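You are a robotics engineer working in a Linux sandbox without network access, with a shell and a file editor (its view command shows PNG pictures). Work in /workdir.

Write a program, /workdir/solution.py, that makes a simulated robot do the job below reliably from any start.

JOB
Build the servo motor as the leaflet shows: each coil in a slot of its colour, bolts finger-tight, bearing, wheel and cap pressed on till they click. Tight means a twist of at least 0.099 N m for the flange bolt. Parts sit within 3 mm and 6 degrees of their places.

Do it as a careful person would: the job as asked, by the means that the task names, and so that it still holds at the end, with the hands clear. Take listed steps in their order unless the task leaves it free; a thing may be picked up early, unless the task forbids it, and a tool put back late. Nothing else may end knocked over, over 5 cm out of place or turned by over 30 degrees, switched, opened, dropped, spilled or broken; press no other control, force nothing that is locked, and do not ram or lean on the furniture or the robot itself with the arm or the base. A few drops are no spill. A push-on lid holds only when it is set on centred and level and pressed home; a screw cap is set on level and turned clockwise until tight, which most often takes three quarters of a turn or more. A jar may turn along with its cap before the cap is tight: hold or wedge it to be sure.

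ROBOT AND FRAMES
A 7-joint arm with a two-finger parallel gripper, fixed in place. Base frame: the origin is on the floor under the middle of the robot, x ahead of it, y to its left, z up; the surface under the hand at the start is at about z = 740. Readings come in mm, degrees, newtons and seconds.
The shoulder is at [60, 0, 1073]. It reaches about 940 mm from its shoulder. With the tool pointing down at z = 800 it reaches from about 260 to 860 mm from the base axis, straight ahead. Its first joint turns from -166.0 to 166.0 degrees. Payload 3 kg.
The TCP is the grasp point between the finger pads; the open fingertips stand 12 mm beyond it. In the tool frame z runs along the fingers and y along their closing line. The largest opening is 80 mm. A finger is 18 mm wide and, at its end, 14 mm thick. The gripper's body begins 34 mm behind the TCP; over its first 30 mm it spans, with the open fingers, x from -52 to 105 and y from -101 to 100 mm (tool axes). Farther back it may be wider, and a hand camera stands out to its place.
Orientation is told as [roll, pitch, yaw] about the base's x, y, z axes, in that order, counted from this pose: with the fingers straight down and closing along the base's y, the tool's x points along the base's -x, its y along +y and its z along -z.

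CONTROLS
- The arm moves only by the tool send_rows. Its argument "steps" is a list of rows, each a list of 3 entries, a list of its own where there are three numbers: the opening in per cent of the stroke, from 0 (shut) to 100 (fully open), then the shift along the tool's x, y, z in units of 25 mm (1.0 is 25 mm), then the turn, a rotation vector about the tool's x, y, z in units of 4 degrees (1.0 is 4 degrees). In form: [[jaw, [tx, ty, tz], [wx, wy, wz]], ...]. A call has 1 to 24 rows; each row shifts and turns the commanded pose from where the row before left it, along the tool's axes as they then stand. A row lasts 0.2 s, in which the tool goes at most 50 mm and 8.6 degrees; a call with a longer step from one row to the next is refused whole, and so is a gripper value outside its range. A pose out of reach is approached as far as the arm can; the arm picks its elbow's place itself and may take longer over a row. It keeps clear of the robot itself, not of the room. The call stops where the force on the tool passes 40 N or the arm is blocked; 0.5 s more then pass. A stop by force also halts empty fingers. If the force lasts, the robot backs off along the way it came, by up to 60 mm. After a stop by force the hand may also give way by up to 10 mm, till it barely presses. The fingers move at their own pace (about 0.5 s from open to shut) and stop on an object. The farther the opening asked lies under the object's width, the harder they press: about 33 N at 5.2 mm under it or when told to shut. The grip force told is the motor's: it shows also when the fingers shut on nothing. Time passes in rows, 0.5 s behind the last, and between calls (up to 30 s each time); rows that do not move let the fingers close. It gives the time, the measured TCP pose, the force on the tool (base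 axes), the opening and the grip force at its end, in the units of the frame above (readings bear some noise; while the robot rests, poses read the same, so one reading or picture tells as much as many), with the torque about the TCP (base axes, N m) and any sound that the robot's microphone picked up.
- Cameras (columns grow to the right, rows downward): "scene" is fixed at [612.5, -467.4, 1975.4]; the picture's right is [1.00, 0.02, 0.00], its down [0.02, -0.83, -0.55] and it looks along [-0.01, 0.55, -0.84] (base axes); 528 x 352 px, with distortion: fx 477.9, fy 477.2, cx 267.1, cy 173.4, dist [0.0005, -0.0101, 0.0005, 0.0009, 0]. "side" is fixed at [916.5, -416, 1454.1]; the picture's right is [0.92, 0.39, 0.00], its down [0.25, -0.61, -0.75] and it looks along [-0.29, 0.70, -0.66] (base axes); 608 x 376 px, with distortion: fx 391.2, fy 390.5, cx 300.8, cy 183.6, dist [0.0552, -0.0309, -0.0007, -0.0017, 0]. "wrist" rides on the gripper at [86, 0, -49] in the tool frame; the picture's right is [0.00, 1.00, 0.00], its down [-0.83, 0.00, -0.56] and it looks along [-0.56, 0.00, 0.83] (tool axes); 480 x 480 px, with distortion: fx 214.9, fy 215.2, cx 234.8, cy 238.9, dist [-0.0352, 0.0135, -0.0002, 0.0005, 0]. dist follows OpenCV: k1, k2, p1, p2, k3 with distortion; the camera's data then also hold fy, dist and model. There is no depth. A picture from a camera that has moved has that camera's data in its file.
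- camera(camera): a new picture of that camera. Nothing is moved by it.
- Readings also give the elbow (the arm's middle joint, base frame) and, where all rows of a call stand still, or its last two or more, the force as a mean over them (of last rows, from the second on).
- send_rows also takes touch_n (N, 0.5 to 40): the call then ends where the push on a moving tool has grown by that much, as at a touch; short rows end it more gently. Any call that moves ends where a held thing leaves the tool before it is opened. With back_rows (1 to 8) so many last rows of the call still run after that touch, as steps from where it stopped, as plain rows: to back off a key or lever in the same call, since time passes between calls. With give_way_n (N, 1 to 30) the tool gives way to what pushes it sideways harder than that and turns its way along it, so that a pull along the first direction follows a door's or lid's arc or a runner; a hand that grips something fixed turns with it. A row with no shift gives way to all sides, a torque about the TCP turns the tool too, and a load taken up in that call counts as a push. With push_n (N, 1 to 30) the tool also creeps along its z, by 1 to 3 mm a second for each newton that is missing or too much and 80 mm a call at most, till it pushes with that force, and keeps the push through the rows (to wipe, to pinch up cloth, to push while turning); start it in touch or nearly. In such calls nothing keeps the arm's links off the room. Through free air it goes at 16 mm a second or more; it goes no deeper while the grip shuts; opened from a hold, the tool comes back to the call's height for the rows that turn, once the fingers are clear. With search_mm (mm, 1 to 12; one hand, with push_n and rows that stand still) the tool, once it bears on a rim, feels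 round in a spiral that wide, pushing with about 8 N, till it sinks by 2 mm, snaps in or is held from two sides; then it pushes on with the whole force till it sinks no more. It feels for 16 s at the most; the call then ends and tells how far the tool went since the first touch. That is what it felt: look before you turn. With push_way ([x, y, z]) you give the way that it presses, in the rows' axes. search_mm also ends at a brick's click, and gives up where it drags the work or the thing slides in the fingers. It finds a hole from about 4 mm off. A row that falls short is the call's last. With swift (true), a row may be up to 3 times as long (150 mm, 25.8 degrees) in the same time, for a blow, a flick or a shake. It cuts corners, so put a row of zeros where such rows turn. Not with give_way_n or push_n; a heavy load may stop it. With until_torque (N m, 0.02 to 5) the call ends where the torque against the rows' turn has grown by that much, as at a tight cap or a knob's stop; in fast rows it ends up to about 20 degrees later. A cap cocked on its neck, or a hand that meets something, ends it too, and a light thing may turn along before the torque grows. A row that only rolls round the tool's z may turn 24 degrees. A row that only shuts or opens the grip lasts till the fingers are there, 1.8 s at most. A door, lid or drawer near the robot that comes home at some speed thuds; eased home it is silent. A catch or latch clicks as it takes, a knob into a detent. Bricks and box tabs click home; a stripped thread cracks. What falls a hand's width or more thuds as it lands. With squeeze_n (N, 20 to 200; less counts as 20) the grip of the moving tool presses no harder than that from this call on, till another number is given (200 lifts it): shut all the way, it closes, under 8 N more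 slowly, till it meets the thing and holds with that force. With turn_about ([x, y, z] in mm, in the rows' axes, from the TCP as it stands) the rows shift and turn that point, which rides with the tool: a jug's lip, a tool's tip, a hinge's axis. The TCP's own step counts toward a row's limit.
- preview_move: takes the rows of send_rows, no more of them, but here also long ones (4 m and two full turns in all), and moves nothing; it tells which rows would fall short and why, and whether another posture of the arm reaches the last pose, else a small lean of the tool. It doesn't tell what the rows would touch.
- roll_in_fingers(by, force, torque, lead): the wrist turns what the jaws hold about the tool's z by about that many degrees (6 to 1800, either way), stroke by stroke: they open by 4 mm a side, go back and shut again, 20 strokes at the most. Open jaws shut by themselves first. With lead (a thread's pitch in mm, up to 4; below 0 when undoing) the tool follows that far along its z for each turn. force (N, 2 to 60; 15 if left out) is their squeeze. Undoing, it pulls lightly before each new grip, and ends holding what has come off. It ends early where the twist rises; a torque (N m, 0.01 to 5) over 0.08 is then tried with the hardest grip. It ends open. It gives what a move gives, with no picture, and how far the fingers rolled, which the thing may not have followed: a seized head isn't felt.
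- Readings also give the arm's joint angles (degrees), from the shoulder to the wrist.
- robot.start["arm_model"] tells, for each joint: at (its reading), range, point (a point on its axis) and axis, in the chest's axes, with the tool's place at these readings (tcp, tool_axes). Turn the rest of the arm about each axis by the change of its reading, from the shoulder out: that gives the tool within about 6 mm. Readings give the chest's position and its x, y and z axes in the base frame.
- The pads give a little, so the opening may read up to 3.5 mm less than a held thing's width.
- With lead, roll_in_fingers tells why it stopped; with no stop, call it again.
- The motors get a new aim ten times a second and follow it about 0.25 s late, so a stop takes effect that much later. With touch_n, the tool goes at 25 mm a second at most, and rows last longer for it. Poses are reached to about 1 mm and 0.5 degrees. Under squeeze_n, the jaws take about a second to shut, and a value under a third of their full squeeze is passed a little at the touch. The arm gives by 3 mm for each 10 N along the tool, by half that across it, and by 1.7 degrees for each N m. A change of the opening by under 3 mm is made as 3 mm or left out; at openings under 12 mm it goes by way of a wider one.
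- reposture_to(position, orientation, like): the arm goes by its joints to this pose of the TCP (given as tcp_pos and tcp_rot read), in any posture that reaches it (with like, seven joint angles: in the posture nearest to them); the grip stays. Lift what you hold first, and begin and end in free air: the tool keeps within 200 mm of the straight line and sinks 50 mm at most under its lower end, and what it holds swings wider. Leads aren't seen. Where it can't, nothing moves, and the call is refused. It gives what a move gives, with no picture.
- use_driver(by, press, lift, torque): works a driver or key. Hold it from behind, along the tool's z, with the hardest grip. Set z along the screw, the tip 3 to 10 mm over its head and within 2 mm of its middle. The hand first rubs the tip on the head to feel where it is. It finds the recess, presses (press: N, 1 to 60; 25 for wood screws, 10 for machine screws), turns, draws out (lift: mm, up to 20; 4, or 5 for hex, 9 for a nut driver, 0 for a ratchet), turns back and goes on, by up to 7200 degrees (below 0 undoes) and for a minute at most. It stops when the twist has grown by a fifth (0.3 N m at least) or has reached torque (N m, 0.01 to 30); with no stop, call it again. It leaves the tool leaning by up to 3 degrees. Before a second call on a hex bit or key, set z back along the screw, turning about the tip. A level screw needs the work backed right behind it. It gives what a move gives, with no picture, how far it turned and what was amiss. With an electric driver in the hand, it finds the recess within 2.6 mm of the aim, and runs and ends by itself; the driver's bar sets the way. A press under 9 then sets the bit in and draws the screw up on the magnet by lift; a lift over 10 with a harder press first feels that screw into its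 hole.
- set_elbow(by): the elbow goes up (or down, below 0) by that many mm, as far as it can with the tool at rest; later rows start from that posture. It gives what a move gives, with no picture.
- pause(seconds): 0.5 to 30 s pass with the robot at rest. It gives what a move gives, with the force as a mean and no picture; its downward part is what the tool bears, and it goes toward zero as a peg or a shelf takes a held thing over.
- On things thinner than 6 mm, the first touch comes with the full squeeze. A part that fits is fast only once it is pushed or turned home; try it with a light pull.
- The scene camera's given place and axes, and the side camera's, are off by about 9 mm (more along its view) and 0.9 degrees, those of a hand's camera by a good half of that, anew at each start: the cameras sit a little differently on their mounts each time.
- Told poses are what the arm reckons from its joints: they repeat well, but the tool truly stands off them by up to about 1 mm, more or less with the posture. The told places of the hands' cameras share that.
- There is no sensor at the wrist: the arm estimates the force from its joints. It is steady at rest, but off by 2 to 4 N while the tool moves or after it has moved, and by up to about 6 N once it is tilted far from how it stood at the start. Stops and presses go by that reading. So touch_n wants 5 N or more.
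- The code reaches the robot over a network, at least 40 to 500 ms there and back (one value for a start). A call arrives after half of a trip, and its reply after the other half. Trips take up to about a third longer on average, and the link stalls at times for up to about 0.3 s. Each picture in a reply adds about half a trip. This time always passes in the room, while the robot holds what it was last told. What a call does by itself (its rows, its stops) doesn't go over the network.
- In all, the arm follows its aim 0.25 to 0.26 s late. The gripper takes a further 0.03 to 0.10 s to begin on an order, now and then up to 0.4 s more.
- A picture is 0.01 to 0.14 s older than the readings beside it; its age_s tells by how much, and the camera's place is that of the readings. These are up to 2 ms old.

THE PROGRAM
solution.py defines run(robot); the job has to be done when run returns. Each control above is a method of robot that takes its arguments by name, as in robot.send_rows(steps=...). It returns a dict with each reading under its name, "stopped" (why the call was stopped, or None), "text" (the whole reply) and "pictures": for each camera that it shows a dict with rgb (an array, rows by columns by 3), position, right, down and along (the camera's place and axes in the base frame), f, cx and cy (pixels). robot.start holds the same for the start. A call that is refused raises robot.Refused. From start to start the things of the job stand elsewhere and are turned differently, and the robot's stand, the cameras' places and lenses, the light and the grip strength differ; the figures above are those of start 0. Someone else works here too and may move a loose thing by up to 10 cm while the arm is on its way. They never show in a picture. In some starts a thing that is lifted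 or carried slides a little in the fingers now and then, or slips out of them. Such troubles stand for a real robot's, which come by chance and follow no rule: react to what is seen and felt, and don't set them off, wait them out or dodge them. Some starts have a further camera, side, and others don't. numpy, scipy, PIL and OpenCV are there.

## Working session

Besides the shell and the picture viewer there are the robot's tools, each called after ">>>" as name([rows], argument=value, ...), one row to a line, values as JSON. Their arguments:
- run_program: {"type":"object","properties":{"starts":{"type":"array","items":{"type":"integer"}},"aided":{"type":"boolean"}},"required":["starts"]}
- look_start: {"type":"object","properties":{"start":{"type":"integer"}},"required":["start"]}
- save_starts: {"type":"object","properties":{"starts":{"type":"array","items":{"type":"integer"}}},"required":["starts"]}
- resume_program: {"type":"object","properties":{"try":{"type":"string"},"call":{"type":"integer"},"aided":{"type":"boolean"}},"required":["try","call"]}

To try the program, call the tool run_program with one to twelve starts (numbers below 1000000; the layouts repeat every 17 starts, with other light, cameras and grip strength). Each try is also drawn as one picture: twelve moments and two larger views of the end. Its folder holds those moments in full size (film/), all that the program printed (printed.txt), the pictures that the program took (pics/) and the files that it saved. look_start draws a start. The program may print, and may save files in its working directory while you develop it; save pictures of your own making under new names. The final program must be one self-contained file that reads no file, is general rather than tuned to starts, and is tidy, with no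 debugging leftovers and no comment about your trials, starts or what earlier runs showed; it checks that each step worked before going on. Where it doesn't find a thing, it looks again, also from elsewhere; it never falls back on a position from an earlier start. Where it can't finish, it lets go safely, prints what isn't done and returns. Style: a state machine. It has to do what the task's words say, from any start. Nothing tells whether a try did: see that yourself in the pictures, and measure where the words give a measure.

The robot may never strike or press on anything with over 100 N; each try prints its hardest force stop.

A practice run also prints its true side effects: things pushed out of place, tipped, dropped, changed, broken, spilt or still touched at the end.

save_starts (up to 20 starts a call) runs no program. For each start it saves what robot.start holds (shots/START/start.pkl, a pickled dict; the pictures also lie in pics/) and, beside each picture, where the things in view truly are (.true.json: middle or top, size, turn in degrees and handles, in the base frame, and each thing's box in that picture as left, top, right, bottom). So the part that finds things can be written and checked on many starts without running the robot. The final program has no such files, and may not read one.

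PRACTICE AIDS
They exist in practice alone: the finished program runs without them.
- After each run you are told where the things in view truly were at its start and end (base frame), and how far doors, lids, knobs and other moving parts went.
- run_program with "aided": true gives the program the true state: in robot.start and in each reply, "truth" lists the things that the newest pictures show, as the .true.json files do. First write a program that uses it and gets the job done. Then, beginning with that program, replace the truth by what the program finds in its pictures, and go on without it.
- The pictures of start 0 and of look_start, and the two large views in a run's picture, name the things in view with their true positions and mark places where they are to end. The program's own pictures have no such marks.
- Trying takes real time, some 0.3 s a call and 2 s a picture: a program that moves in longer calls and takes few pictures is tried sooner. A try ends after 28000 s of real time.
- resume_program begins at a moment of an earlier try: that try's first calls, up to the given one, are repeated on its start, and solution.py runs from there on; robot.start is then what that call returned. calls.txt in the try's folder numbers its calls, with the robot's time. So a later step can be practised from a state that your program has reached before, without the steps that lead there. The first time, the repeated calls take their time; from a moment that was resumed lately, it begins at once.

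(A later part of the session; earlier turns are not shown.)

```bash
cd /workdir; cat src/k_plan.py src/j_grips.py
```

```text
# ----------------------------------------------------------------------------------------------------------- planning

STEEPEST = 64.0
STAND_OFF = 75.0
TRAVEL_GAP = 25.0
ROLLS = np.array([0, 9, -9, 18, -18])
BRINK = 90.0
STROKE_RANGES = np.array([(-20, 380), (40, 150), (-32, 32), (10, 45), (1.5, 14), (-20, 380), (0, 48)])
"""A raking stroke's direction and length, how far aside, behind and above the fingers begin, their yaw and tilt."""
Stop = namedtuple('Stop', 'pose joints opening cost')
"""A pose of the tool, a posture that reaches it, the opening that fits in there, and how awkward it is."""
Plan = namedtuple('Plan', 'grip pick goal place cost')


def squared(hold, grip):
    """A thing's pose in the tool once the pads have centred it and laid it flat against them."""
    grasp = hold @ grip.pose
    lean = np.cross(grasp[:3, 1], Y)
    about = grasp[:3, 3]
    return shift(about * [1, 0, 1]) @ turn(unit(lean), angle_between(grasp[:3, 1], Y)) @ shift(-about) @ hold


class Planner:
    """Finds grips, viewpoints and ways for the arm that keep clear of the things on the bench."""

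    def __init__(self, kinematics):
        self.kinematics, self.dead_ends, self.uses = kinematics, [], Counter()
        self.lots = np.random.default_rng(0)

    def link_gaps(self, joints, things):
        tools, points, axes = self.kinematics.forward(joints)
        balls = np.concatenate([carry(tools, WRIST_BALLS[:, :3]), points[:, 4:5] + FOREARM_BALLS[:, :2] @ axes[:, 4:6]], 1)
        distances = np.minimum(gaps(balls, things, 110.0), balls[..., 2] - TABLE)
        return (distances - np.r_[WRIST_BALLS[:, 3], FOREARM_BALLS[:, 2]]).min(1)

    @staticmethod
    def crowding(poses, openings, things, spare):
        """How tight it is around the hand; endless where it has not even so much room to spare."""
        fingers, out = carry(poses, finger_points(openings)), np.full(len(poses), np.inf)
        finger_gap = gaps(fingers, things, 12.0 + spare).min(1) - spare
        free = (finger_gap > 0.6) & (fingers[..., 2].min(1) > TABLE + 0.9 + spare)
        palm = carry(poses[free], PALM_POINTS)
        palm_gap = np.minimum(gaps(palm, things, 25.0 + spare), palm[..., 2] - TABLE).min(1) - spare
        out[free] = np.where(palm_gap > 3, 6 * np.exp(-finger_gap[free] / 2.5) + 12 * np.exp(-palm_gap / 6), np.inf)
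        return out

    def appraise(self, poses, openings, things, spare=0.0, corridor=True):
        """How awkward poses of the tool are, with their ways in and out, and postures for them."""
        kinematics, openings = self.kinematics, np.broadcast_to(openings, len(poses))
        slant, joints = angle_between(poses[:, :3, 2], -Z), np.zeros((len(poses), 7))
        cost = np.where(slant < STEEPEST - 10 * min(spare, 0), (slant / 30) ** 2, np.inf)
        ways = [poses] + [poses @ shift(0, 0, -back) for back in (25, 55) * corridor]
        for i, way in enumerate(ways + [shift(30 * Z) @ poses] * corridor):
            left = np.flatnonzero(np.isfinite(cost))
            for some in np.array_split(left, len(left) // 200 + 1):
                cost[some] += self.crowding(way[some], openings[some], things, spare) * (0.2 if i else 1)
        left = np.flatnonzero(np.isfinite(cost))
        if len(left):
            joints[left], reached = kinematics.solve(poses[left])
            slack, swivel = kinematics.slack(joints[left]), abs(joints[left, 2])
            for way in [poses @ shift(0, 0, -STAND_OFF), shift(60 * Z) @ poses] * corridor:
                raised, also = kinematics.solve(way[left], joints[left], settle=False, rounds=8)
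                reached, slack = reached & also, np.minimum(slack, kinematics.slack(raised))
                swivel = np.maximum(swivel, abs(raised[:, 2]))
            room = np.minimum(self.link_gaps(joints[left], things) - spare, 40)
            strain = 6 * np.exp(-slack / 8) + 8 * np.exp(-np.maximum(room, 0) / 10) + kinematics.stretch(joints[left])
            strain += (swivel / 20) ** 2 + sum(40 * ramp(abs(joints[left] - end).max(1), 35, 10) for end in self.dead_ends)
            cost[left] += np.where(reached & (slack > 4) & (room > 5) & np.isfinite(strain), strain, np.inf)
        return cost, joints

    def picks(self, thing, grips, things, skews):
        """For each grip, the best way to come at a thing with it."""
        lying = thing.model.period == 0 and 8 < thing.tilt < 172
        turns = turn(Z, ROLLS[:1 if thing.model is BOLT else None]) if lying else turns_of(thing.model)
        tools = levelled(thing) @ turns[:, None] @ np.array([grip.pose for grip in grips])
        lean, twist = skews.T.reshape(2, -1, 1, 1, 1)
        tools = nudge(tools, 0, lean * unit(np.cross(tools[..., :3, 1], Z)) + twist * Z)
        tools, skew = tools.reshape(-1, len(grips), 4, 4), np.repeat(abs(skews).sum(1), len(turns))[:, None]
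        widths = [grip.width for grip in grips] / np.cos(np.radians(skew)) + 18 * np.tan(np.radians(skew))
        best = [Stop(None, None, 0, np.inf)] * len(grips)
        for extra, play in ((0, 16), (1.5, 10), (4, 6)):
            extras = np.where(widths + play < 83, extra + 0.4 * skew, np.inf)
            tried, joints = extras < [stop.cost for stop in best], np.zeros((*widths.shape, 7))
            cost = np.where(tried, extras, np.inf)
            more, joints[tried] = self.appraise(tools[tried], (widths + play)[tried], things)
            cost[tried] += more
            for j, i in enumerate(cost.argmin(0)):
                if cost[i, j] < best[j].cost:
                    best[j] = Stop(tools[i, j], joints[i, j], widths[i, j] + play, cost[i, j])
        return best

    def effort(self, thing, things):
        """How awkward it is to pick a thing up at all."""
        grips = grips_for(thing.model)
        picks = self.picks(thing, grips, things, skews_for(thing.model, False))
        return min(grip.cost + pick.cost for grip, pick in zip(grips, picks))

    def places(self, grip, goals, extras, things, near=None):
        """The best of the goals to bring a thing to that is held with a grip, and the way to stand there.

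        Once the arm is under way, near a given posture, it makes do with a little less room.
        """
        opening = min(grip.width + 6, 80)
        cost, joints = self.appraise(goals @ grip.pose, opening, things, 0.0 if near is None else -0.8)
        cost += extras + (0 if near is None else length(joints - near) / 40)
        i = cost.argmin()
        return goals[i], Stop(goals[i] @ grip.pose, joints[i], opening, cost[i])

    def plan(self, thing, goals, extras, things, final):
        """The best way to take a thing to one of the goals, or None. Grips much used in this step come last."""
        grips = [grip._replace(cost=grip.cost + 4 * max(self.uses[round(grip.width)] - 1, 0) * (not final))
                 for grip in grips_for(thing.model) if grip.final or not final]
        picks, best = self.picks(thing, grips, things, skews_for(thing.model, final)), Plan(None, None, None, None, np.inf)
        for grip, pick in sorted(zip(grips, picks), key=lambda pair: pair[0].cost + pair[1].cost):
            if grip.cost + pick.cost < best.cost:
                goal, place = self.places(grip, goals, extras, things)
                if grip.cost + pick.cost + place.cost < best.cost:
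                    best = Plan(grip, pick, goal, place, grip.cost + pick.cost + place.cost)
        return best if best.grip else None

    @staticmethod
    def way_out(tool, opening, thing, things):
        """How to draw a held thing sideways before it is lifted, so that it does not catch under anything."""
        ways = np.r_[np.zeros((1, 3)), 30 * heading(np.arange(0, 360, 20))]
        points = np.r_[carry(thing.pose, thing.model.shell[::4]), carry(tool, finger_points(opening)[::3]),
                       carry(tool, PALM_POINTS)]
        rises = spread(4, 60, 7)[:, None] * Z
        room = gaps(points + (ways[:, None] + rises)[:, :, None], things, 8.0).min((1, 2))
        return ways[room.argmax() if room[0] < min(-1, room.max() - 2) else 0]

    def cramp(self, poses, things):
        """By how much the shut hand and its arm lack room and reach."""
        joints, reached = self.kinematics.solve(poses, rounds=20)
        palm = carry(poses, PALM_POINTS[::2])
        spare = [gaps(carry(poses, FINGER_POINTS), things, 2.0).min(1) - 1.5,
                 (np.minimum(gaps(palm, things, 8.0), palm[..., 2] - TABLE).min(1) - 7) / 2,
                 (self.link_gaps(joints, things) - 12) / 3, (self.kinematics.slack(joints) - 10) / 3,
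                 (joints[:, 3] - 50) / 3, -5.0 * ~reached]
        return np.maximum(np.negative(spare), 0).sum(0)

    def strokes(self, draws, thing, bench, least):
        """The tool's first poses and the ways for strokes given by their measures, their cost, and what they lack."""
        (angle, stroke, aside, back, level, yaw, tilt), things = draws.T, bench.things(thing)
        shell, ahead = carry(thing.pose, thing.model.shell[::8]), heading(angle)
        place, ways = thing.middle * [1, 1, 0] + TABLE * Z, stroke[:, None] * ahead
        tips = np.c_[-back, aside, shell[:, 2].min() - TABLE + level + 9 * np.sin(np.radians(tilt))]
        tools = shift(place) @ turn(Z, angle) @ shift(tips) @ turn(Z, yaw) @ turn(Y, tilt) @ shift(FINGERTIP * Z) @ DOWN
        gain = bench.openness(place + ways, thing, 200) - bench.openness(place[None], thing, 200)
        swept = shell + (ways[:, None] * spread(0, 1, 0.1)[:, None])[:, :, None]
        snag = np.maximum(min(gaps(shell, things, 5.0).min(), 0) - gaps(swept, things, 5.0).min((1, 2)), 0)
        bite = -np.min([thing.distance(carry(shift(along * ahead) @ tools, FINGER_POINTS[::3]), 20.0).min(1)
                        for along in (5, 9, 13, 17)], 0)
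        spare = [(gain - least) / 5, 2.5 - snag, bite - 1.5, (bench.margin(place + ways) - BRINK) / 5]
        cost = 0.2 * abs(aside) + 0.02 * stroke + (tilt / 30) ** 2 + 3 * snag - 0.25 * gain - 3 * np.minimum(bite, 4)
        return tools, ways, cost, np.maximum(np.negative(spare), 0).sum(0)

    def rake(self, thing, bench, least):
        """A stop for the shut fingers behind a thing, and the way to draw it from there into the open; or None.

        The stroke has to gain at least so much in openness. It is found by lots, drawn ever nearer to the best.
        """
        things, (low, high) = bench.things(thing), STROKE_RANGES.T
        draws = self.lots.uniform(low, high, (1500, len(low)))
        for scatter in 0.1 * 0.8 ** np.arange(12):
            tools, ways, cost, lack = self.strokes(draws, thing, bench, least)
            some = np.argsort(lack, kind='stable')[:300]
            draws, tools, ways, cost, lack = (each[some] for each in (draws, tools, ways, cost, lack))
            lack += self.cramp(tools, [thing, *things]) + self.cramp(tools @ shift(0, 0, -40), [thing, *things]) / 2
            lack += sum(self.cramp(shift(share * ways) @ tools, things) for share in (0.3, 0.65, 1)) / 2
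            best = np.argsort(cost + 15 * lack)[:30]
            near = np.repeat(draws[best], 7, 0) + scatter * self.lots.normal(0, high - low, (210, len(low)))
            draws = np.r_[draws[best], np.clip(near, low, high)]
        tools, ways, cost, lack = self.strokes(draws[:30], thing, bench, least)
        for share in (1, 0.8, 0.6, 0.4, 0.2, 0):
            more, joints = self.appraise(shift(share * ways) @ tools, 0, things + [thing] * (not share), corridor=not share)
            cost += np.where(lack < 0.5, more / 4, np.inf)
        i = cost.argmin()
        return (Stop(tools[i], joints[i], 0, cost[i]), ways[i]) if np.isfinite(cost[i]) else None

    def viewpoint(self, points, things, screens, near, distance, eyes):
        """A stop from which the camera sees the points, near a posture but not near the given eyes; or None."""
        middle, choices = points.mean(0), grid(np.arange(0, 360, 30), (-30, -12, 8), (distance, distance + 60))
        cameras = (shift(middle) @ turn(Z, choices[:, 0]) @ turn(Y, choices[:, 1]) @ DOWN
                   @ pose(CAMERA_MOUNT[:3, :3], -choices[:, 2:] * CAMERA_MOUNT[:3, 2]))
        poses = cameras @ inverse(CAMERA_MOUNT)
        cost, joints = self.appraise(poses, 80, things, spare=22.0, corridor=False)
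        cost += length(joints - near) / 40 + (choices[:, 2] - distance) / 20
        for i in np.flatnonzero(np.isfinite(cost)):
            eye = cameras[i, :3, 3]
            hidden = np.any([thing.cast(eye, unit(points - eye)) < length(points - eye) - 1 for thing in screens], 0)
            cost[i] += 20 * hidden.mean() + sum(12 * ramp(angle_between(eye - middle, other - middle), 42, 15)
                                                for other in eyes)
        i = cost.argmin()
        return Stop(poses[i], joints[i], 80, cost[i]) if np.isfinite(cost[i]) else None

    def course(self, corners, start, end):
        """Postures and poses, a row apart, on the way by the joints through the corners from one pose to another."""
        steps = np.linspace(0, len(corners) - 1, 120)
        joints = np.transpose([np.interp(steps, np.arange(len(corners)), joint) for joint in np.transpose(corners)])
        poses, share = self.kinematics.forward(joints)[0], steps[:, None] / steps[-1]
        first, last = np.concatenate(difference(poses[0], start)), np.concatenate(difference(poses[-1], end))
        poses = nudge(poses, *np.split(first + share * (last - first), 2, 1))
        move, spin = difference(poses[:-1], poses[1:])
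        effort = np.r_[0, np.cumsum(np.maximum(length(move) / 44, length(spin) / 7.0) + 1e-6)]
        marks = np.interp(np.linspace(0, effort[-1], int(effort[-1]) + 2), effort, np.arange(len(effort)))
        before = np.minimum(marks.astype(int), len(move) - 1)
        rest = (marks - before)[:, None]
        return joints[before], nudge(poses[before], rest * move[before], rest * spin[before])

    def raised(self, joints, height):
        tool = self.kinematics.forward(joints[None])[0]
        out = (tool[0, :3, 3] - self.kinematics.shoulder) * [1, 1, 0]
        goal = shift(height * (Z - 0.5 * unit(out) * ramp(length(out), 550, 750))) @ tool
        return self.kinematics.solve(goal, joints, settle=False, rounds=10)[0][0]

    def route(self, joints, start, stop, opening, load, things):
        """The lowest way to a stop that keeps the hand and its load clear of everything."""
        points = np.concatenate([finger_points(opening)[::3], PALM_POINTS[::2], load])
        best, heights = (-np.inf, None), grid(*[(0, 50, 110, 180, 260)] * 2)
        for up, down in heights[np.argsort(heights.sum(1), kind='stable')]:
            corners = [self.raised(end, height) for end, height in ((joints, up), (stop.joints, down)) if height]
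            postures, poses = self.course([joints, *corners, stop.joints], start, stop.pose)
            swept = carry(np.concatenate([poses, nudge(poses[:-1], *np.divide(difference(poses[:-1], poses[1:]), 2))]),
                          points)
            room = np.minimum(gaps(swept, things, 30.0), swept[..., 2] - TABLE - 45).min(1)
            room[:len(poses)] = np.minimum(room[:len(poses)], self.link_gaps(postures, things))
            wanted = np.min([room[end] - 1 + 0.2 * length(swept - swept[end]).min(1) for end in (0, len(poses) - 1)], 0)
            margin = (room - np.minimum(wanted, TRAVEL_GAP)).min()
            best = max(best, (margin, (postures, poses)), key=lambda option: option[0])
            if margin >= 0:
                break
        return best[1]


# -------------------------------------------------------------------------------------------------- ways to hold things

Grip = namedtuple('Grip', 'pose width cost final')
"""The tool's pose in a model's axes and the width between the pads. A final grip will do for fitting the part."""


def dip(tilt):
    """How far the fingers of a tilted tool reach below its grasp point."""
    return FINGERTIP * abs(np.cos(np.radians(tilt))) + 9 * abs(np.sin(np.radians(tilt)))


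def pinch(frame, width, tilt, x, z, cost, final=False, flips=(0,)):
    """Grips that close along a frame's y. They come down its z, or from its x side by so much tilt."""
    return [Grip(frame @ shift(x, 0, z) @ turn(Y, tilt) @ DOWN @ turn(Z, flip), width, cost, final) for flip in flips]


def top_grips(width, level, frames=(np.eye(4),), limit=45, cost=0.0):
    """Grips from above whose fingertips end at a level."""
    return [grip for frame in frames for tilt in (0, 10, -10, 20, -20, 30, -30, 40, -40, 50, -50)
            for grip in pinch(frame, width, tilt, 0, level + dip(tilt), cost + (tilt / 15) ** 2, abs(tilt) <= limit)]


def side_grips(width, levels, tilts, beyond, frames=(np.eye(4),), cost=0.0, final=False):
    """Grips from the side whose fingertips reach so far beyond the frame's z axis."""
    return [grip for frame in frames for level in levels for tilt in tilts for i, depth in enumerate(beyond)
            for grip in pinch(frame, width, tilt, dip(90 - tilt) - depth, level, cost + 2 * i, final, (0, 180))]


def coil_grips():
    """A coil is fitted by its flanges from above. One that lies is taken aslant, so that it can be stood up."""
    radial, across = [turn(Z, 90), turn(Z, -90)], [shift(6, 0, 0), shift(6, 0, 0) @ turn(Z, 180)]
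    lengthwise = [shift(2, 0, 29) @ turn(X, side) @ turn(Y, spin) for side in (90, -90) for spin in (0, 180)]
    return (top_grips(21, 46, radial, limit=20) + top_grips(21, 49, radial, limit=0, cost=4)
            + side_grips(21, (48, 32), (44, 48, 61, 75, 90, 115, 145, 180), (6, 2, -1), radial, cost=8)
            + top_grips(30, 44, across, limit=-1, cost=16)
            + side_grips(30, (48, 36), (35, 46, 62, 90, 130), (8,), across, cost=18)
            + side_grips(61, (0,), (45, 60, 90, 120, 135), (6,), lengthwise, cost=22))


def bolt_grips():
    """Best is the shank held aslant, with the fingers just clear of the flange and of the bench."""
    lying = inverse(resting(BOLT, (1, 0, 0.08))) @ turn(Z, np.array([90, -90]))
    out = (side_grips(8, (34, 24), (75, 90, 110, 130), (4, 2.5, 1), cost=7)
           + side_grips(15, (54,), (35, 45, 65, 90, 115), (5, 3, 1), cost=14)
           + side_grips(15, (54,), (65, 90, 115), (-1, -2.5), cost=30)
           + top_grips(57, 1.3, lying, limit=-1, cost=9))
    for tilt in (40, 47, 55, 63):
        sine, cosine = np.sin(np.radians(tilt)), np.cos(np.radians(tilt))
        for cost, depth in enumerate((5, 3.5, 2)):
            x = dip(90 - tilt) - depth
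            level = 45.5 - (9 + (7 - x) * cosine) / sine
            out += pinch(np.eye(4), 8, tilt, x, level, 2 * cost + ((tilt - 47) / 12) ** 2, True, (0, 180))
    return out


@functools.lru_cache(maxsize=None)
def grips_for(model):
    if model in COILS.values():
        grips = coil_grips()
    else:
        grips = {RING: top_grips(13.5, 5, [shift(0, 33.75, 0), shift(0, -33.75, 0)], limit=30),
                 ROTOR: top_grips(12, 110) + side_grips(50, (62, 68), (45, 52, 60, 75, 90), (9,), cost=8)
                 + side_grips(50, (62, 55), (110, 130, 145), (9, 4), cost=12),
                 BEARING: top_grips(32, 2.5), WHEEL: top_grips(28, 2.5), BOLT: bolt_grips(),
                 REAR: top_grips(44, 40, turn(Z, np.arange(0, 90, 15))),
                 CAP: top_grips(52, 12) + side_grips(52, (20,), (45, 60, 90, 120, 135, 180), (9,), cost=12)}[model]
    return [grip for grip in grips if model.distance(carry(grip.pose, PALM_POINTS)).min() > 3]


HEAD_GRIP = Grip(shift(0, 0, 62) @ DOWN, 14, 0, True)


def skews_for(model, final):
    """By how much the hand may lean across its pads and twist about the upright, for them to set the thing straight."""
    if model in COILS.values():
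        return grid((0, 6, -6, 12, -12), (0,)) if final else grid((0, 9, -9, 17, -17), (0, 15, -15))
    if model is BOLT:
        return grid((0,), (0, 15, -15) + (() if final else (30, -30, 45, -45)))
    return np.zeros((1, 2))
```

```bash
cd /workdir; cat src/a_base.py src/e_view.py src/l_arm.py src/z_dev.py od.py
```

```text
"""Builds the servo motor of the leaflet.

The hand camera surveys the bench and every thing on it is fitted with a solid model. Each part is then looked at
closely, gripped in a way that is clear of its neighbours both there and at the motor, measured again in the fingers,
fitted by feel and checked. Lengths are in mm, angles in degrees, forces in N, and poses are 4 x 4 matrices.
"""
import contextlib
import functools
import itertools
from collections import Counter, namedtuple

import cv2
import numpy as np
from scipy import ndimage
from scipy.optimize import least_squares, linear_sum_assignment
from scipy.spatial.transform import Rotation

TABLE = 740.0
X, Y, Z = np.eye(3)


# ----------------------------------------------------------------------------------------------------------- geometry

def pose(axes=np.eye(3), place=(0, 0, 0)):
    axes, place = np.asarray(axes, float), np.asarray(place, float)
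    out = np.zeros(np.broadcast_shapes(axes.shape[:-2], place.shape[:-1]) + (4, 4))
    out[..., :3, :3], out[..., :3, 3], out[..., 3, 3] = axes, place, 1
    return out


def shift(*place):
    return pose(place=place[0] if len(place) == 1 else place)


def rotation(vector):
    vector = np.array(vector, float)
    return Rotation.from_rotvec(vector.reshape(-1, 3), degrees=True).as_matrix().reshape(vector.shape[:-1] + (3, 3))


def rotation_vector(axes):
    return Rotation.from_matrix(axes.reshape(-1, 3, 3)).as_rotvec(degrees=True).reshape(axes.shape[:-2] + (3,))


def turn(axis, angle):
    return pose(rotation(np.multiply.outer(angle, axis)))


def inverse(a):
    return np.linalg.inv(a)


def carry(a, points):
    """Points (N x 3) moved by a pose, or by each of a stack of poses."""
    return points @ a[..., :3, :3].swapaxes(-1, -2) + a[..., None, :3, 3]


def length(v):
    return np.linalg.norm(v, axis=-1)


def unit(v):
    return v / np.maximum(length(v), 1e-9)[..., None]


def heading(angle):
    angle = np.radians(angle)
    return np.stack([np.cos(angle), np.sin(angle), 0 * angle], -1)


def bearing_of(v):
    return np.degrees(np.arctan2(v[..., 1], v[..., 0]))


def angle_between(a, b):
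    return np.degrees(np.arccos(np.clip((unit(a) * unit(b)).sum(-1), -1, 1)))


def wrap(angle, period=360):
    return (angle + period / 2) % period - period / 2


def difference(a, b):
    """The shift and the turn, in base axes, that lead from pose a to pose b."""
    return b[..., :3, 3] - a[..., :3, 3], rotation_vector(b[..., :3, :3] @ a[..., :3, :3].swapaxes(-1, -2))


def nudge(a, move, spin):
    return pose(rotation(spin) @ a[..., :3, :3], a[..., :3, 3] + move)


def line(a, b, step=45.0, angle=8.0):
    """Poses along the straight way from a (left out) to b."""
    move, spin = difference(a, b)
    count = int(max(1, np.ceil(length(move) / step), np.ceil(length(spin) / angle)))
    share = np.arange(1, count + 1)[:, None] / count
    return nudge(a, share * move, share * spin)


def grid(*axes):
    return np.stack(np.meshgrid(*axes, indexing='ij'), -1).reshape(-1, len(axes)).astype(float)


def spread(low, high, step):
    """The middles of equal cells, none longer than step, between low and high."""
    count = max(1, int(np.ceil((high - low) / step)))
    return low + (np.arange(count) + 0.5) * (high - low) / count


DOWN = pose(np.diag([-1.0, 1.0, -1.0]))


# ----------------------------------------------------------------------------------------------------------- pictures

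MAT_TINT = np.array([0.82, 1.0, 0.87])


def ramp(value, low, high):
    return np.clip((value - low) / (high - low), 0, 1)


def balanced(rgb):
    """A picture without its colour cast, judged by the green mat of the bench."""
    pixels = cv2.blur(rgb, (5, 5))[::4, ::4].reshape(-1, 3).astype(np.float32)
    greenness = (pixels[:, 1] > 50) * (pixels[:, 1] / (pixels[:, ::2].max(1) + 0.01) - 1)
    green = pixels[greenness > max(0.03, 0.55 * np.percentile(greenness, 96))]
    if len(green) < 0.04 * len(pixels):
        return rgb
    gains = MAT_TINT / np.median(green / green[:, 1:2], 0)
    return np.minimum(rgb * (gains / gains.min()), 255).astype(np.uint8)


def classify(rgb):
    """How well each pixel goes with each of the colours, from 0 to 1."""
    hue, strength, light = cv2.split(cv2.cvtColor(rgb.astype(np.float32), cv2.COLOR_RGB2HSV))

    def near(middle, half, soft):
        return ramp(abs(wrap(hue - middle)), half + soft, half)

    chroma = strength * light
    vivid = ramp(strength, 0.25, 0.4) * ramp(chroma, 10, 25)
    mat = near(140, 40, 15) * ramp(strength, 0.07, 0.16) * ramp(chroma, 4, 10)
    grey = (1 - mat) * (1 - vivid)
    layers = [near(358, 10, 8) * vivid, near(52, 12, 8) * vivid, near(218, 17, 12) * vivid,
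              near(22, 13, 10) * vivid + 0.6 * grey * ramp(light, 50, 25), grey * ramp(light, 70, 130), grey,
              grey * ramp(light, 170, 90), 1 - mat, 1 - 0.3 * mat - 0.5 * vivid * (1 - mat), mat]
    return (255 * np.minimum(np.stack(layers, -1), 1)).astype(np.uint8)


def slopes(rgb, blur):
    """Per pixel: the products xx, xy and yy of the colour slopes, summed over the channels."""
    image = cv2.GaussianBlur(np.sqrt(rgb.astype(np.float32) + 4), (0, 0), blur)
    gx, gy = cv2.Scharr(image, -1, 1, 0) / 32, cv2.Scharr(image, -1, 0, 1) / 32
    return np.stack([np.einsum('ijk,ijk->ij', a, b) for a, b in ((gx, gx), (gx, gy), (gy, gy))], -1)


def sample(image, pixels):
    flat = pixels.reshape(-1, 2).astype(np.float32)
    table = np.resize(flat, (-(-len(flat) // 256), 256, 2))
    values = cv2.remap(image, table, None, cv2.INTER_LINEAR).reshape((-1,) + image.shape[2:])
    return values[:len(flat)].reshape(pixels.shape[:-1] + image.shape[2:])


class View:
    """A picture without its lens distortion, and where it was taken from."""

    def __init__(self, picture, tool=None, opening=0.0):
        self.lens = np.array([[picture['f'], 0, picture['cx']], [0, picture.get('fy', picture['f']), picture['cy']],
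                              [0, 0, 1.0]])
        self.size = picture['rgb'].shape[1::-1]
        maps = cv2.initUndistortRectifyMap(self.lens, np.array(picture.get('dist', [0.0] * 5)), None, self.lens,
                                           self.size, cv2.CV_32FC1)
        self.rgb = cv2.remap(balanced(np.ascontiguousarray(picture['rgb'])), *maps, cv2.INTER_CUBIC)
        self.frame = cv2.remap(np.ones(self.rgb.shape[:2], np.uint8), *maps, cv2.INTER_NEAREST)
        self.camera = pose(np.c_[picture['right'], picture['down'], picture['along']], picture['position'])
        self.tool, self.opening, self.clear = tool, opening, self.frame

    def mount(self, on_tool):
        """Sets where the camera rides on the tool, and blanks out the hand."""
        self.camera, clear = self.tool @ on_tool, self.frame.copy()
        for corners in hand_outlines(self.opening):
            cv2.fillConvexPoly(clear, cv2.convexHull(self.project(carry(self.tool, corners))[0].astype(np.int32)), 0)
        self.clear = cv2.erode(clear, np.ones((5, 5), np.uint8), borderValue=0)

    @property
    def eye(self):
        return self.camera[:3, 3]

    def features(self):
        return classify(cv2.GaussianBlur(self.rgb, (0, 0), 0.6)), slopes(self.rgb, 0.55)

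    def project(self, points):
        local = (points - self.eye) @ (self.camera[:3, :3] @ self.lens.T)
        return local[..., :2] / np.maximum(local[..., 2:], 1), local[..., 2]

    def rays(self, pixels):
        return unit(np.c_[pixels, np.ones(len(pixels))] @ inverse(self.lens).T @ self.camera[:3, :3].T)

    def covers(self, points):
        pixels, depth = self.project(points)
        column, row = np.clip(pixels.round(), 0, np.subtract(self.size, 1)).astype(int).T
        return (depth > 20) & (self.clear[row, column] > 0)

    def sees(self, points, things):
        """Which of the points are in the picture with none of the things in front of them."""
        seen = self.covers(points)
        for thing in things:
            offsets = points[seen] - self.eye
            seen[seen] = thing.cast(self.eye, unit(offsets)) > length(offsets)
        return seen


# ------------------------------------------------------------------------------------------------------------ the arm

class Arm:
    """The robot's controls, in terms of poses."""

    def __init__(self, robot):
        self.robot, self.mount, self.jaw, self.clicked = robot, CAMERA_MOUNT, 100.0, False
        self.read(robot.start)

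    def read(self, reply, asked=None):
        """Takes in a reply. Rows go on from the motors' aim, which is reckoned from poses asked for and measured."""
        self.pose = pose(Rotation.from_euler('xyz', reply['tcp_rot'], degrees=True).as_matrix(), reply['tcp_pos']) @ DOWN
        self.joints, self.force = np.array(reply['joint angles']), np.array(reply['contact_force'])
        self.opening, self.stopped = reply['grip_width'], reply.get('stopped') or ''
        self.clicked |= any(sound in str(reply.get('heard')) for sound in ('snap', 'click'))
        if asked is None or self.stopped or not self.is_at(asked, 1.6):
            self.aim, self.samples = self.pose, 1
        else:
            self.samples = min(self.samples + 1, 4)
            self.aim = nudge(asked, *np.divide(difference(asked, self.pose), self.samples))

    def row(self, step=np.eye(4)):
        return [float(self.jaw), (step[:3, 3] / 25).tolist(), (rotation_vector(step[:3, :3]) / 4).tolist()]

    def follow(self, poses, **options):
        """Goes through the poses, and tells whether the tool got to the last."""
        for i in range(0, len(poses), 23):
            some = poses[i:i + 23]
            rows = [self.row(step) for step in inverse(np.concatenate([self.aim[None], some[:-1]])) @ some]
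            self.read(self.robot.send_rows(steps=rows + [self.row()], **options), some[-1])
            if self.stopped or not self.is_at(some[-1]):
                return False
        return True

    def move(self, goal, step=30.0):
        return self.follow(line(self.pose, goal, step, 6.0))

    def creep(self, goal, touch=8.0, gentle=12.0):
        """Goes straight to the goal, over the last stretch very slowly, unless it touches something."""
        whole = max(length(difference(self.pose, goal)[0]), 1e-3)
        near = nudge(self.pose, *np.multiply(difference(self.pose, goal), max(0.0, 1 - gentle / whole)))
        return self.follow(np.concatenate([line(self.pose, near, 12.0, 4.0), line(near, goal, 2.5)]), touch_n=touch)

    def is_at(self, goal, within=4.0):
        move, spin = difference(self.pose, goal)
        return length(move) < within and length(spin) < within

    def open_to(self, opening):
        self.jaw = min(opening / 0.8, 100.0)
        self.read(self.robot.send_rows(steps=[self.row()]), self.aim)

    def press(self, force, search=None):
        options = {'search_mm': search} if search else {}
        self.read(self.robot.send_rows(steps=[self.row()] * 8, push_n=force, push_way=(-self.pose[2, :3]).tolist(),
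                                       **options))

    def unload(self, rest):
        """Rises till the tool bears on nothing harder than it did at rest."""
        for _ in range(4):
            push = self.force[2] - rest[2]
            if push > 3.5:
                self.move(shift(0.3 * push * Z) @ self.aim)

    def reposture(self, goal, joints):
        angles = Rotation.from_matrix((goal @ DOWN)[:3, :3]).as_euler('xyz', degrees=True)
        try:
            self.read(self.robot.reposture_to(position=goal[:3, 3].tolist(), orientation=angles.tolist(),
                                              like=joints.tolist()))
        except self.robot.Refused:
            pass

    def roll(self, angle, torque, lead):
        """Turns what is between the fingers, and tells how far they rolled."""
        reply = self.robot.roll_in_fingers(by=angle, force=40, torque=torque, lead=lead)
        self.read(reply)
        self.jaw = self.opening / 0.8
        return reply['fingers rolled']

    def look(self):
        view = View(self.robot.camera(camera='wrist')['pictures']['wrist'], self.pose, self.opening)
        view.mount(self.mount)
        return view


# ---- development logging
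import pickle,time,traceback,resource
np.set_printoptions(suppress=True,linewidth=250,precision=1)
LOG=open('log.txt','w');DATA=dict(pics=[],states=[]);T0=time.time()
def log(*a): print(*a,file=LOG,flush=True)
class Spy:
    def __init__(s,r): s.r=r;s.start=r.start;s.Refused=r.Refused;s.t=0;s.n=0;s.job=None
    def __getattr__(s,name):
        def call(**k):
            s.n+=1
            try: d=getattr(s.r,name)(**k)
            except s.r.Refused as e: log('   REFUSED',name,e);raise
            s.t=d.get('time') or s.t;J=s.job
            if name=='camera':
                p=dict(d['pictures']['wrist']);p['rgb']=cv2.imencode('.png',np.ascontiguousarray(p['rgb']))[1];p.update(tool=J.arm.pose,w=J.arm.opening,state=len(DATA['states'])-1,truth=d.get('truth'),hold=J.hold)
                DATA['pics'].append(p);e=''
                if J.part is not None and d.get('truth'):
                    c=[x for x in d['truth'] if J.part.model.name in x['name']];m=J.part.middle if J.hold is None else carry(J.arm.pose@J.hold,J.part.model.middle[None])[0]
                    if c: x=min(c,key=lambda x:length(m-x['centre']));e=f"true {x['centre']} yaw{x['yaw']} tilt{x['tilt']}"
                log('   pic',len(DATA['pics'])-1,e)
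            else:
                extra=[l for l in d['text'].split('\n') if 'joints allow' not in l and not l.startswith(('time','tcp_','contact_f','moment','grip_w','grasp_f','joint a','elbow','chest','stops so','mean f'))]
                o={a:b for a,b in k.items() if a not in('steps','push_way','position','orientation','like')}
                log(f"   #{s.n} t{s.t:.0f} {name[:4]}{len(k.get('steps',[])) or ''}",o or '',np.array(d['tcp_pos']),'F',np.array(d['contact_force']),'w',d['grip_width'],*([np.array(d['joint angles']).astype(int)] if name[0]=='r' and name[1]=='e' or len(k.get('steps',[]))>12 else []),*([np.array(k['like']).astype(int)] if 'like' in k else []),' | '.join(extra)[:500 if name[:4]=='roll' else 200])
                if name[:4]=='roll' and not DATA.get('r'): DATA['r']=1;log('   keys',{a:b for a,b in d.items() if a not in('text','truth')})
                if name[:4]=='roll' and 'fingers rolled' not in d: import re;log('   NOKEY');d['fingers rolled']=float(re.search('fingers rolled: ([-0-9.]+)',d['text'])[1])
            return d
        return call
def spy_state(name):
    f=getattr(Job,name)
    def g(s):
        p=s.part
        DATA['states'].append(dict(name=name,mount=s.arm.mount,slots=s.slots,steps=len(s.steps),hold=s.hold,part=p and (p.model.name,p.pose),**{k:[(t.model.name,t.pose,t.score) for t in getattr(s.bench,k)] for k in('fixed','loose','fitted')}))
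        log(f'{name.upper()} [{len(DATA["states"])-1}]',*((p.model.name,p.middle,f'yaw{bearing_of(p.pose[:3,0]):.1f} tilt{p.tilt:.1f} s{p.score or 0:.2f}') if p else ()),f'real{time.time()-T0:.0f} cpu{time.process_time():.0f}')
        try: r=f(s)
        except Trouble: log('  TROUBLE',traceback.format_exc().strip().split('\n')[-4:-2]);raise
        if name in('study','search'): log('  ',*(f'{t.model.name}{t.middle.round()}t{t.tilt:.0f}s{t.score:.2f}' for t in s.bench.loose+s.bench.fixed[:1]),s.slots[:3] if name=='study' else '')
        if name=='prepare' and s.plan: P=s.plan;log(f'   plan home={s.target.home} w{P.grip.width} grip{P.grip.cost:.1f} pick{P.pick.cost:.1f}/{angle_between(P.pick.pose[:3,2],-Z):.0f} open{P.pick.opening:.0f} place{P.place.cost:.1f}/{angle_between(P.place.pose[:3,2],-Z):.0f}',P.goal[:3,3])
        if name=='carry' and r.__name__=='insert': log('   goal',s.plan.goal[:3,3],'sight',s.sight)
        if name=='check' and p: log('   checked',DATA.get('fit'),f'tilt{p.tilt:.1f} yaw{bearing_of(p.pose[:3,0]):.1f} s{p.score or 0:.2f}')
        return r
    g.__name__=name;setattr(Job,name,g)
for n in 'survey study choose search lose dismiss inspect prepare rake approach grasp carry put_back insert release check push_home accept tighten recover finish'.split(): spy_state(n)
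def _m(s,view,f=Job.measure_in_hand):
    b=s.part.pose=s.arm.pose@s.hold;r=f(s,view);R=s.arm.pose[:3,:3];c=shift(s.part.model.middle);m,w=difference(b@c,s.part.pose@c)
    log('   inhand',m@R,w@R,f's{r:.2f}',s.part.middle,f'tilt{s.part.tilt:.1f}');return r
Job.measure_in_hand=_m
def _c(s,t,v,f=Bench.confirm):
    a=t.middle;r=f(s,t,v)
    if len(v)<4: log('   confirm',t.model.name,t.middle-a,f'tilt{t.tilt:.0f}',r and round(r,2))
    return r
Bench.confirm=_c
def _r(t,v,o,f=rate):
    DATA['fit']=(t.middle,round(float(t.tilt),1));return f(t,v,o)
rate=_r
import fcntl,ctypes,gc
def heavy(name):
    f=getattr(Bench,name)
    def g(s,*a,**k):
        while True:
            for i in range(2):
                h=open(f'/tmp/slot{i}','a')
                try: fcntl.flock(h,fcntl.LOCK_EX|fcntl.LOCK_NB)
                except OSError: h.close();continue
                try: return f(s,*a,**k)
                finally: View.features.cache_clear();gc.collect();ctypes.CDLL('libc.so.6').malloc_trim(0);h.close()
            View.features.cache_clear();ctypes.CDLL('libc.so.6').malloc_trim(0);import select;select.select([],[],[],2)
    setattr(Bench,name,g)
heavy('take_stock');heavy('find_fixtures')
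def skip(J):
    f=Job.finish
    def finish(s):
        if s.slots and s.attempts>PATIENCE and (s.steps or s.loose_bolts) and DATA.setdefault('skips',0)<2 and not (s.steps and s.steps[0].model in (ROTOR,REAR)):
            DATA['skips']+=1;log('SKIP');(s.loose_bolts if s.loose_bolts and not s.wanted()[BOLT] else s.steps).pop(0);s.attempts=0;return s.choose
        return f(s)
    Job.finish=finish
def run(robot):
    S=Spy(robot)
    if RESUME: D=pickle.load(open(f'/workdir/runs/{RESUME[0]}/log.pkl','rb'));S.start={**D['start'],**{k:v for k,v in robot.start.items() if k!='pictures'}}
    J=S.job=Job(S)
    if RESUME: restore(J,D,RESUME[1])
    DEV(J)
    try: J.run()
    except Exception: log(traceback.format_exc());print(traceback.format_exc()[-600:])
    log('END t',S.t,'mem',resource.getrusage(0).ru_maxrss//1000,'cpu',time.process_time())
    DATA['start']=S.start;pickle.dump(DATA,open('log.pkl','wb'))
def restore(J,D,k):
    M={m.name:m for m in [HOUSING,LEAFLET,TRAY,RACK,POST,STAND,REAR,CAP,RING,ROTOR,BEARING,WHEEL,BOLT,*COILS.values()]};S=D['states'][k];V=[]
    for p in D['pics']:
        if p['state']==0: DATA['pics'].append(p);p=dict(p,rgb=cv2.imdecode(p['rgb'],1));V.append(View(p,p['tool'],p['w']));V[-1].mount(S['mount'])
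    J.bench.trace_outline(V);J.arm.mount=S['mount'];J.slots=S['slots'];J.steps=J.steps[-S['steps']:];J.arm.jaw=min(100,J.arm.opening/.8);J.sweeps=1
    for n in('fixed','loose','fitted'): setattr(J.bench,n,[Thing(M[m],p,score=c) for m,p,c in S[n]])
    J.loose_bolts=[t for t in J.bench.fitted if t.model is BOLT and t.pose[2,3]>TABLE+88]
    DATA['states'].append(S);J.survey=J.choose
def only(J,n):
    f=Job.choose;left=len(J.steps)-n
    Job.choose=lambda s: f(s) if len(s.steps)>left else None
RESUME=None
def DEV(J): pass
"offline helpers for the real modules"
import sys,time,pickle,json,os; sys.path.insert(0,'/workdir')
from lib import *
from dev import sheet
np.set_printoptions(suppress=True,linewidth=200,precision=2)
def survey(s,run='009'):
    L=pickle.load(open(f'/workdir/runs/{run}_start{s}/log.pkl','rb'))
    V=[View(p,p['tool'],p['w']) for p in L['views']]
    for v,p in zip(V,L['views']): v.tag=p['tag'];v.mount(CAMERA_MOUNT)
    f=f'/workdir/runs/{run}_start{s}/cal.pkl'
    if not os.path.exists(f): pickle.dump(calibrate(V),open(f,'wb'))
    M,P=pickle.load(open(f,'rb'))
    for v in V: v.mount(M)
    T={}
    for p in L['views']:
        for t in p['truth'] or []: T[(t['name'],tuple(np.round(np.array(t['centre'])/3)))]=t
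    return V,M,P,list(T.values()),L['start']
def ortho(V,c,z,half,st,yaw=0,g=10):
    a,b=np.meshgrid(np.arange(-half,half,st),np.arange(half,-half,-st))
    P=np.array([c[0],c[1],TABLE+z])+a[...,None]*heading(yaw)+b[...,None]*heading(yaw+90);S=0;W=1e-9
    for v in V:
        u,d=v.project(P);w=sample(v.clear,u)*(d>20)*(np.maximum(v.eye[2]-P[...,2],0)/length(v.eye-P)**2)**4;w=w*1e10
        S=S+w[...,None]*cv2.remap(v.rgb,u.astype(np.float32),None,cv2.INTER_CUBIC);W=W+w
    from meas import grid as gr
    return gr((S/W[...,None]).astype(np.uint8)[:,:,::-1].copy(),half,st,g)
def draw(v,things,c=None,rad=50,size=400,others=()):
    if c is None: s=size/480;M=np.array([[s,0,0],[0,s,0.]])
    else:
        u,d=v.project(np.array(c,float));s=size/2/(215*rad/length(c-v.eye));M=np.array([[s,0,size/2-s*u[0]],[0,s,size/2-s*u[1]]])
    im=cv2.warpAffine(np.ascontiguousarray((v.rgb*(.6+.4*v.clear[...,None])).astype(np.uint8)[:,:,::-1]),M,(size,size),flags=cv2.INTER_CUBIC)
    for t in things:
        p,_,o=t.model.contours(carry(inverse(t.pose),v.eye[None])[0]);ok=v.sees(carry(t.pose,p+.3*o),[t,*others])
        for u in v.project(carry(t.pose,p[ok]))[0]@M[:,:2].T+M[:,2]:
            if abs(u).max()<2000: cv2.circle(im,(int(u[0]*16),int(u[1]*16)),12 if c is not None else 2,(255,0,255),-1,cv2.LINE_AA,4)
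    return np.ascontiguousarray(im[::-1,::-1])
NAMES={'red coil':'red coil','yellow coil':'yellow coil','blue coil':'blue coil','rotor':'servo rotor','busbar ring':'busbar ring','rear housing':'rear housing','bearing':'sealed bearing','bolt':'flange bolt'}
def terr(t,T):
    c=[x for x in T if x['name']==NAMES.get(t.model.name)]
    if not c: return None,None
    x=min(c,key=lambda x:length(t.middle-x['centre']));return t.middle-x['centre'],x
import lib
MODELS={m.name:m for m in [HOUSING,LEAFLET,TRAY,RACK,POST,STAND,REAR,CAP,RING,ROTOR,BEARING,WHEEL,BOLT,*COILS.values()]}
def world(s): return [Thing(MODELS[n],p,score=c) for n,p,c in pickle.load(open(f'/tmp/w{s}.pkl','rb'))]
def oldviews(run='003_start0',f='ba.pkl'):
    V=[]
    for p in pickle.load(open(f'/workdir/runs/{run}/{f}','rb')):
        v=View(p,p['R'] is not None and pose(p['R'],p['tcp']),p.get('w',80));cam=v.camera;v.mount(inverse(v.tool)@cam);v.tag=p['tag'];V.append(v)
    return V
def lying(m,c,az,tilt=95):
    R=turn(Z,az+180)@turn(Y,180-tilt);return shift(np.array(c,float))@R@shift(-m.middle)
class Run:
    def __init__(s,name):
        s.D=pickle.load(open(f'/workdir/runs/{name}/log.pkl','rb'));s.S=s.D['states'];s.P=s.D['pics'];s.start=s.D['start']
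    def view(s,i,mount=None):
        p=dict(s.P[i]);p['rgb']=cv2.imdecode(p['rgb'],1);v=View(p,p['tool'],p['w']);v.mount(s.S[-1]['mount'] if mount is None else mount);v.i=i;return v
    def views(s,*states,mount=None): return [s.view(i,mount) for i,p in enumerate(s.P) if p['state'] in states]
    def bench(s,k):
        B=Bench(np.array([60,0,TABLE]))
        for n in ('fixed','loose','fitted'): setattr(B,n,[Thing(MODELS[m],p,score=c) for m,p,c in s.S[k][n]])
        return B
    def part(s,k,B=None):
        m,p=s.S[k]['part']
        if B is None: return Thing(MODELS[m],p)
        t=min((t for t in B.things() if t.model.name==m),key=lambda t:length(t.pose[:3,3]-p[:3,3]));return t
```

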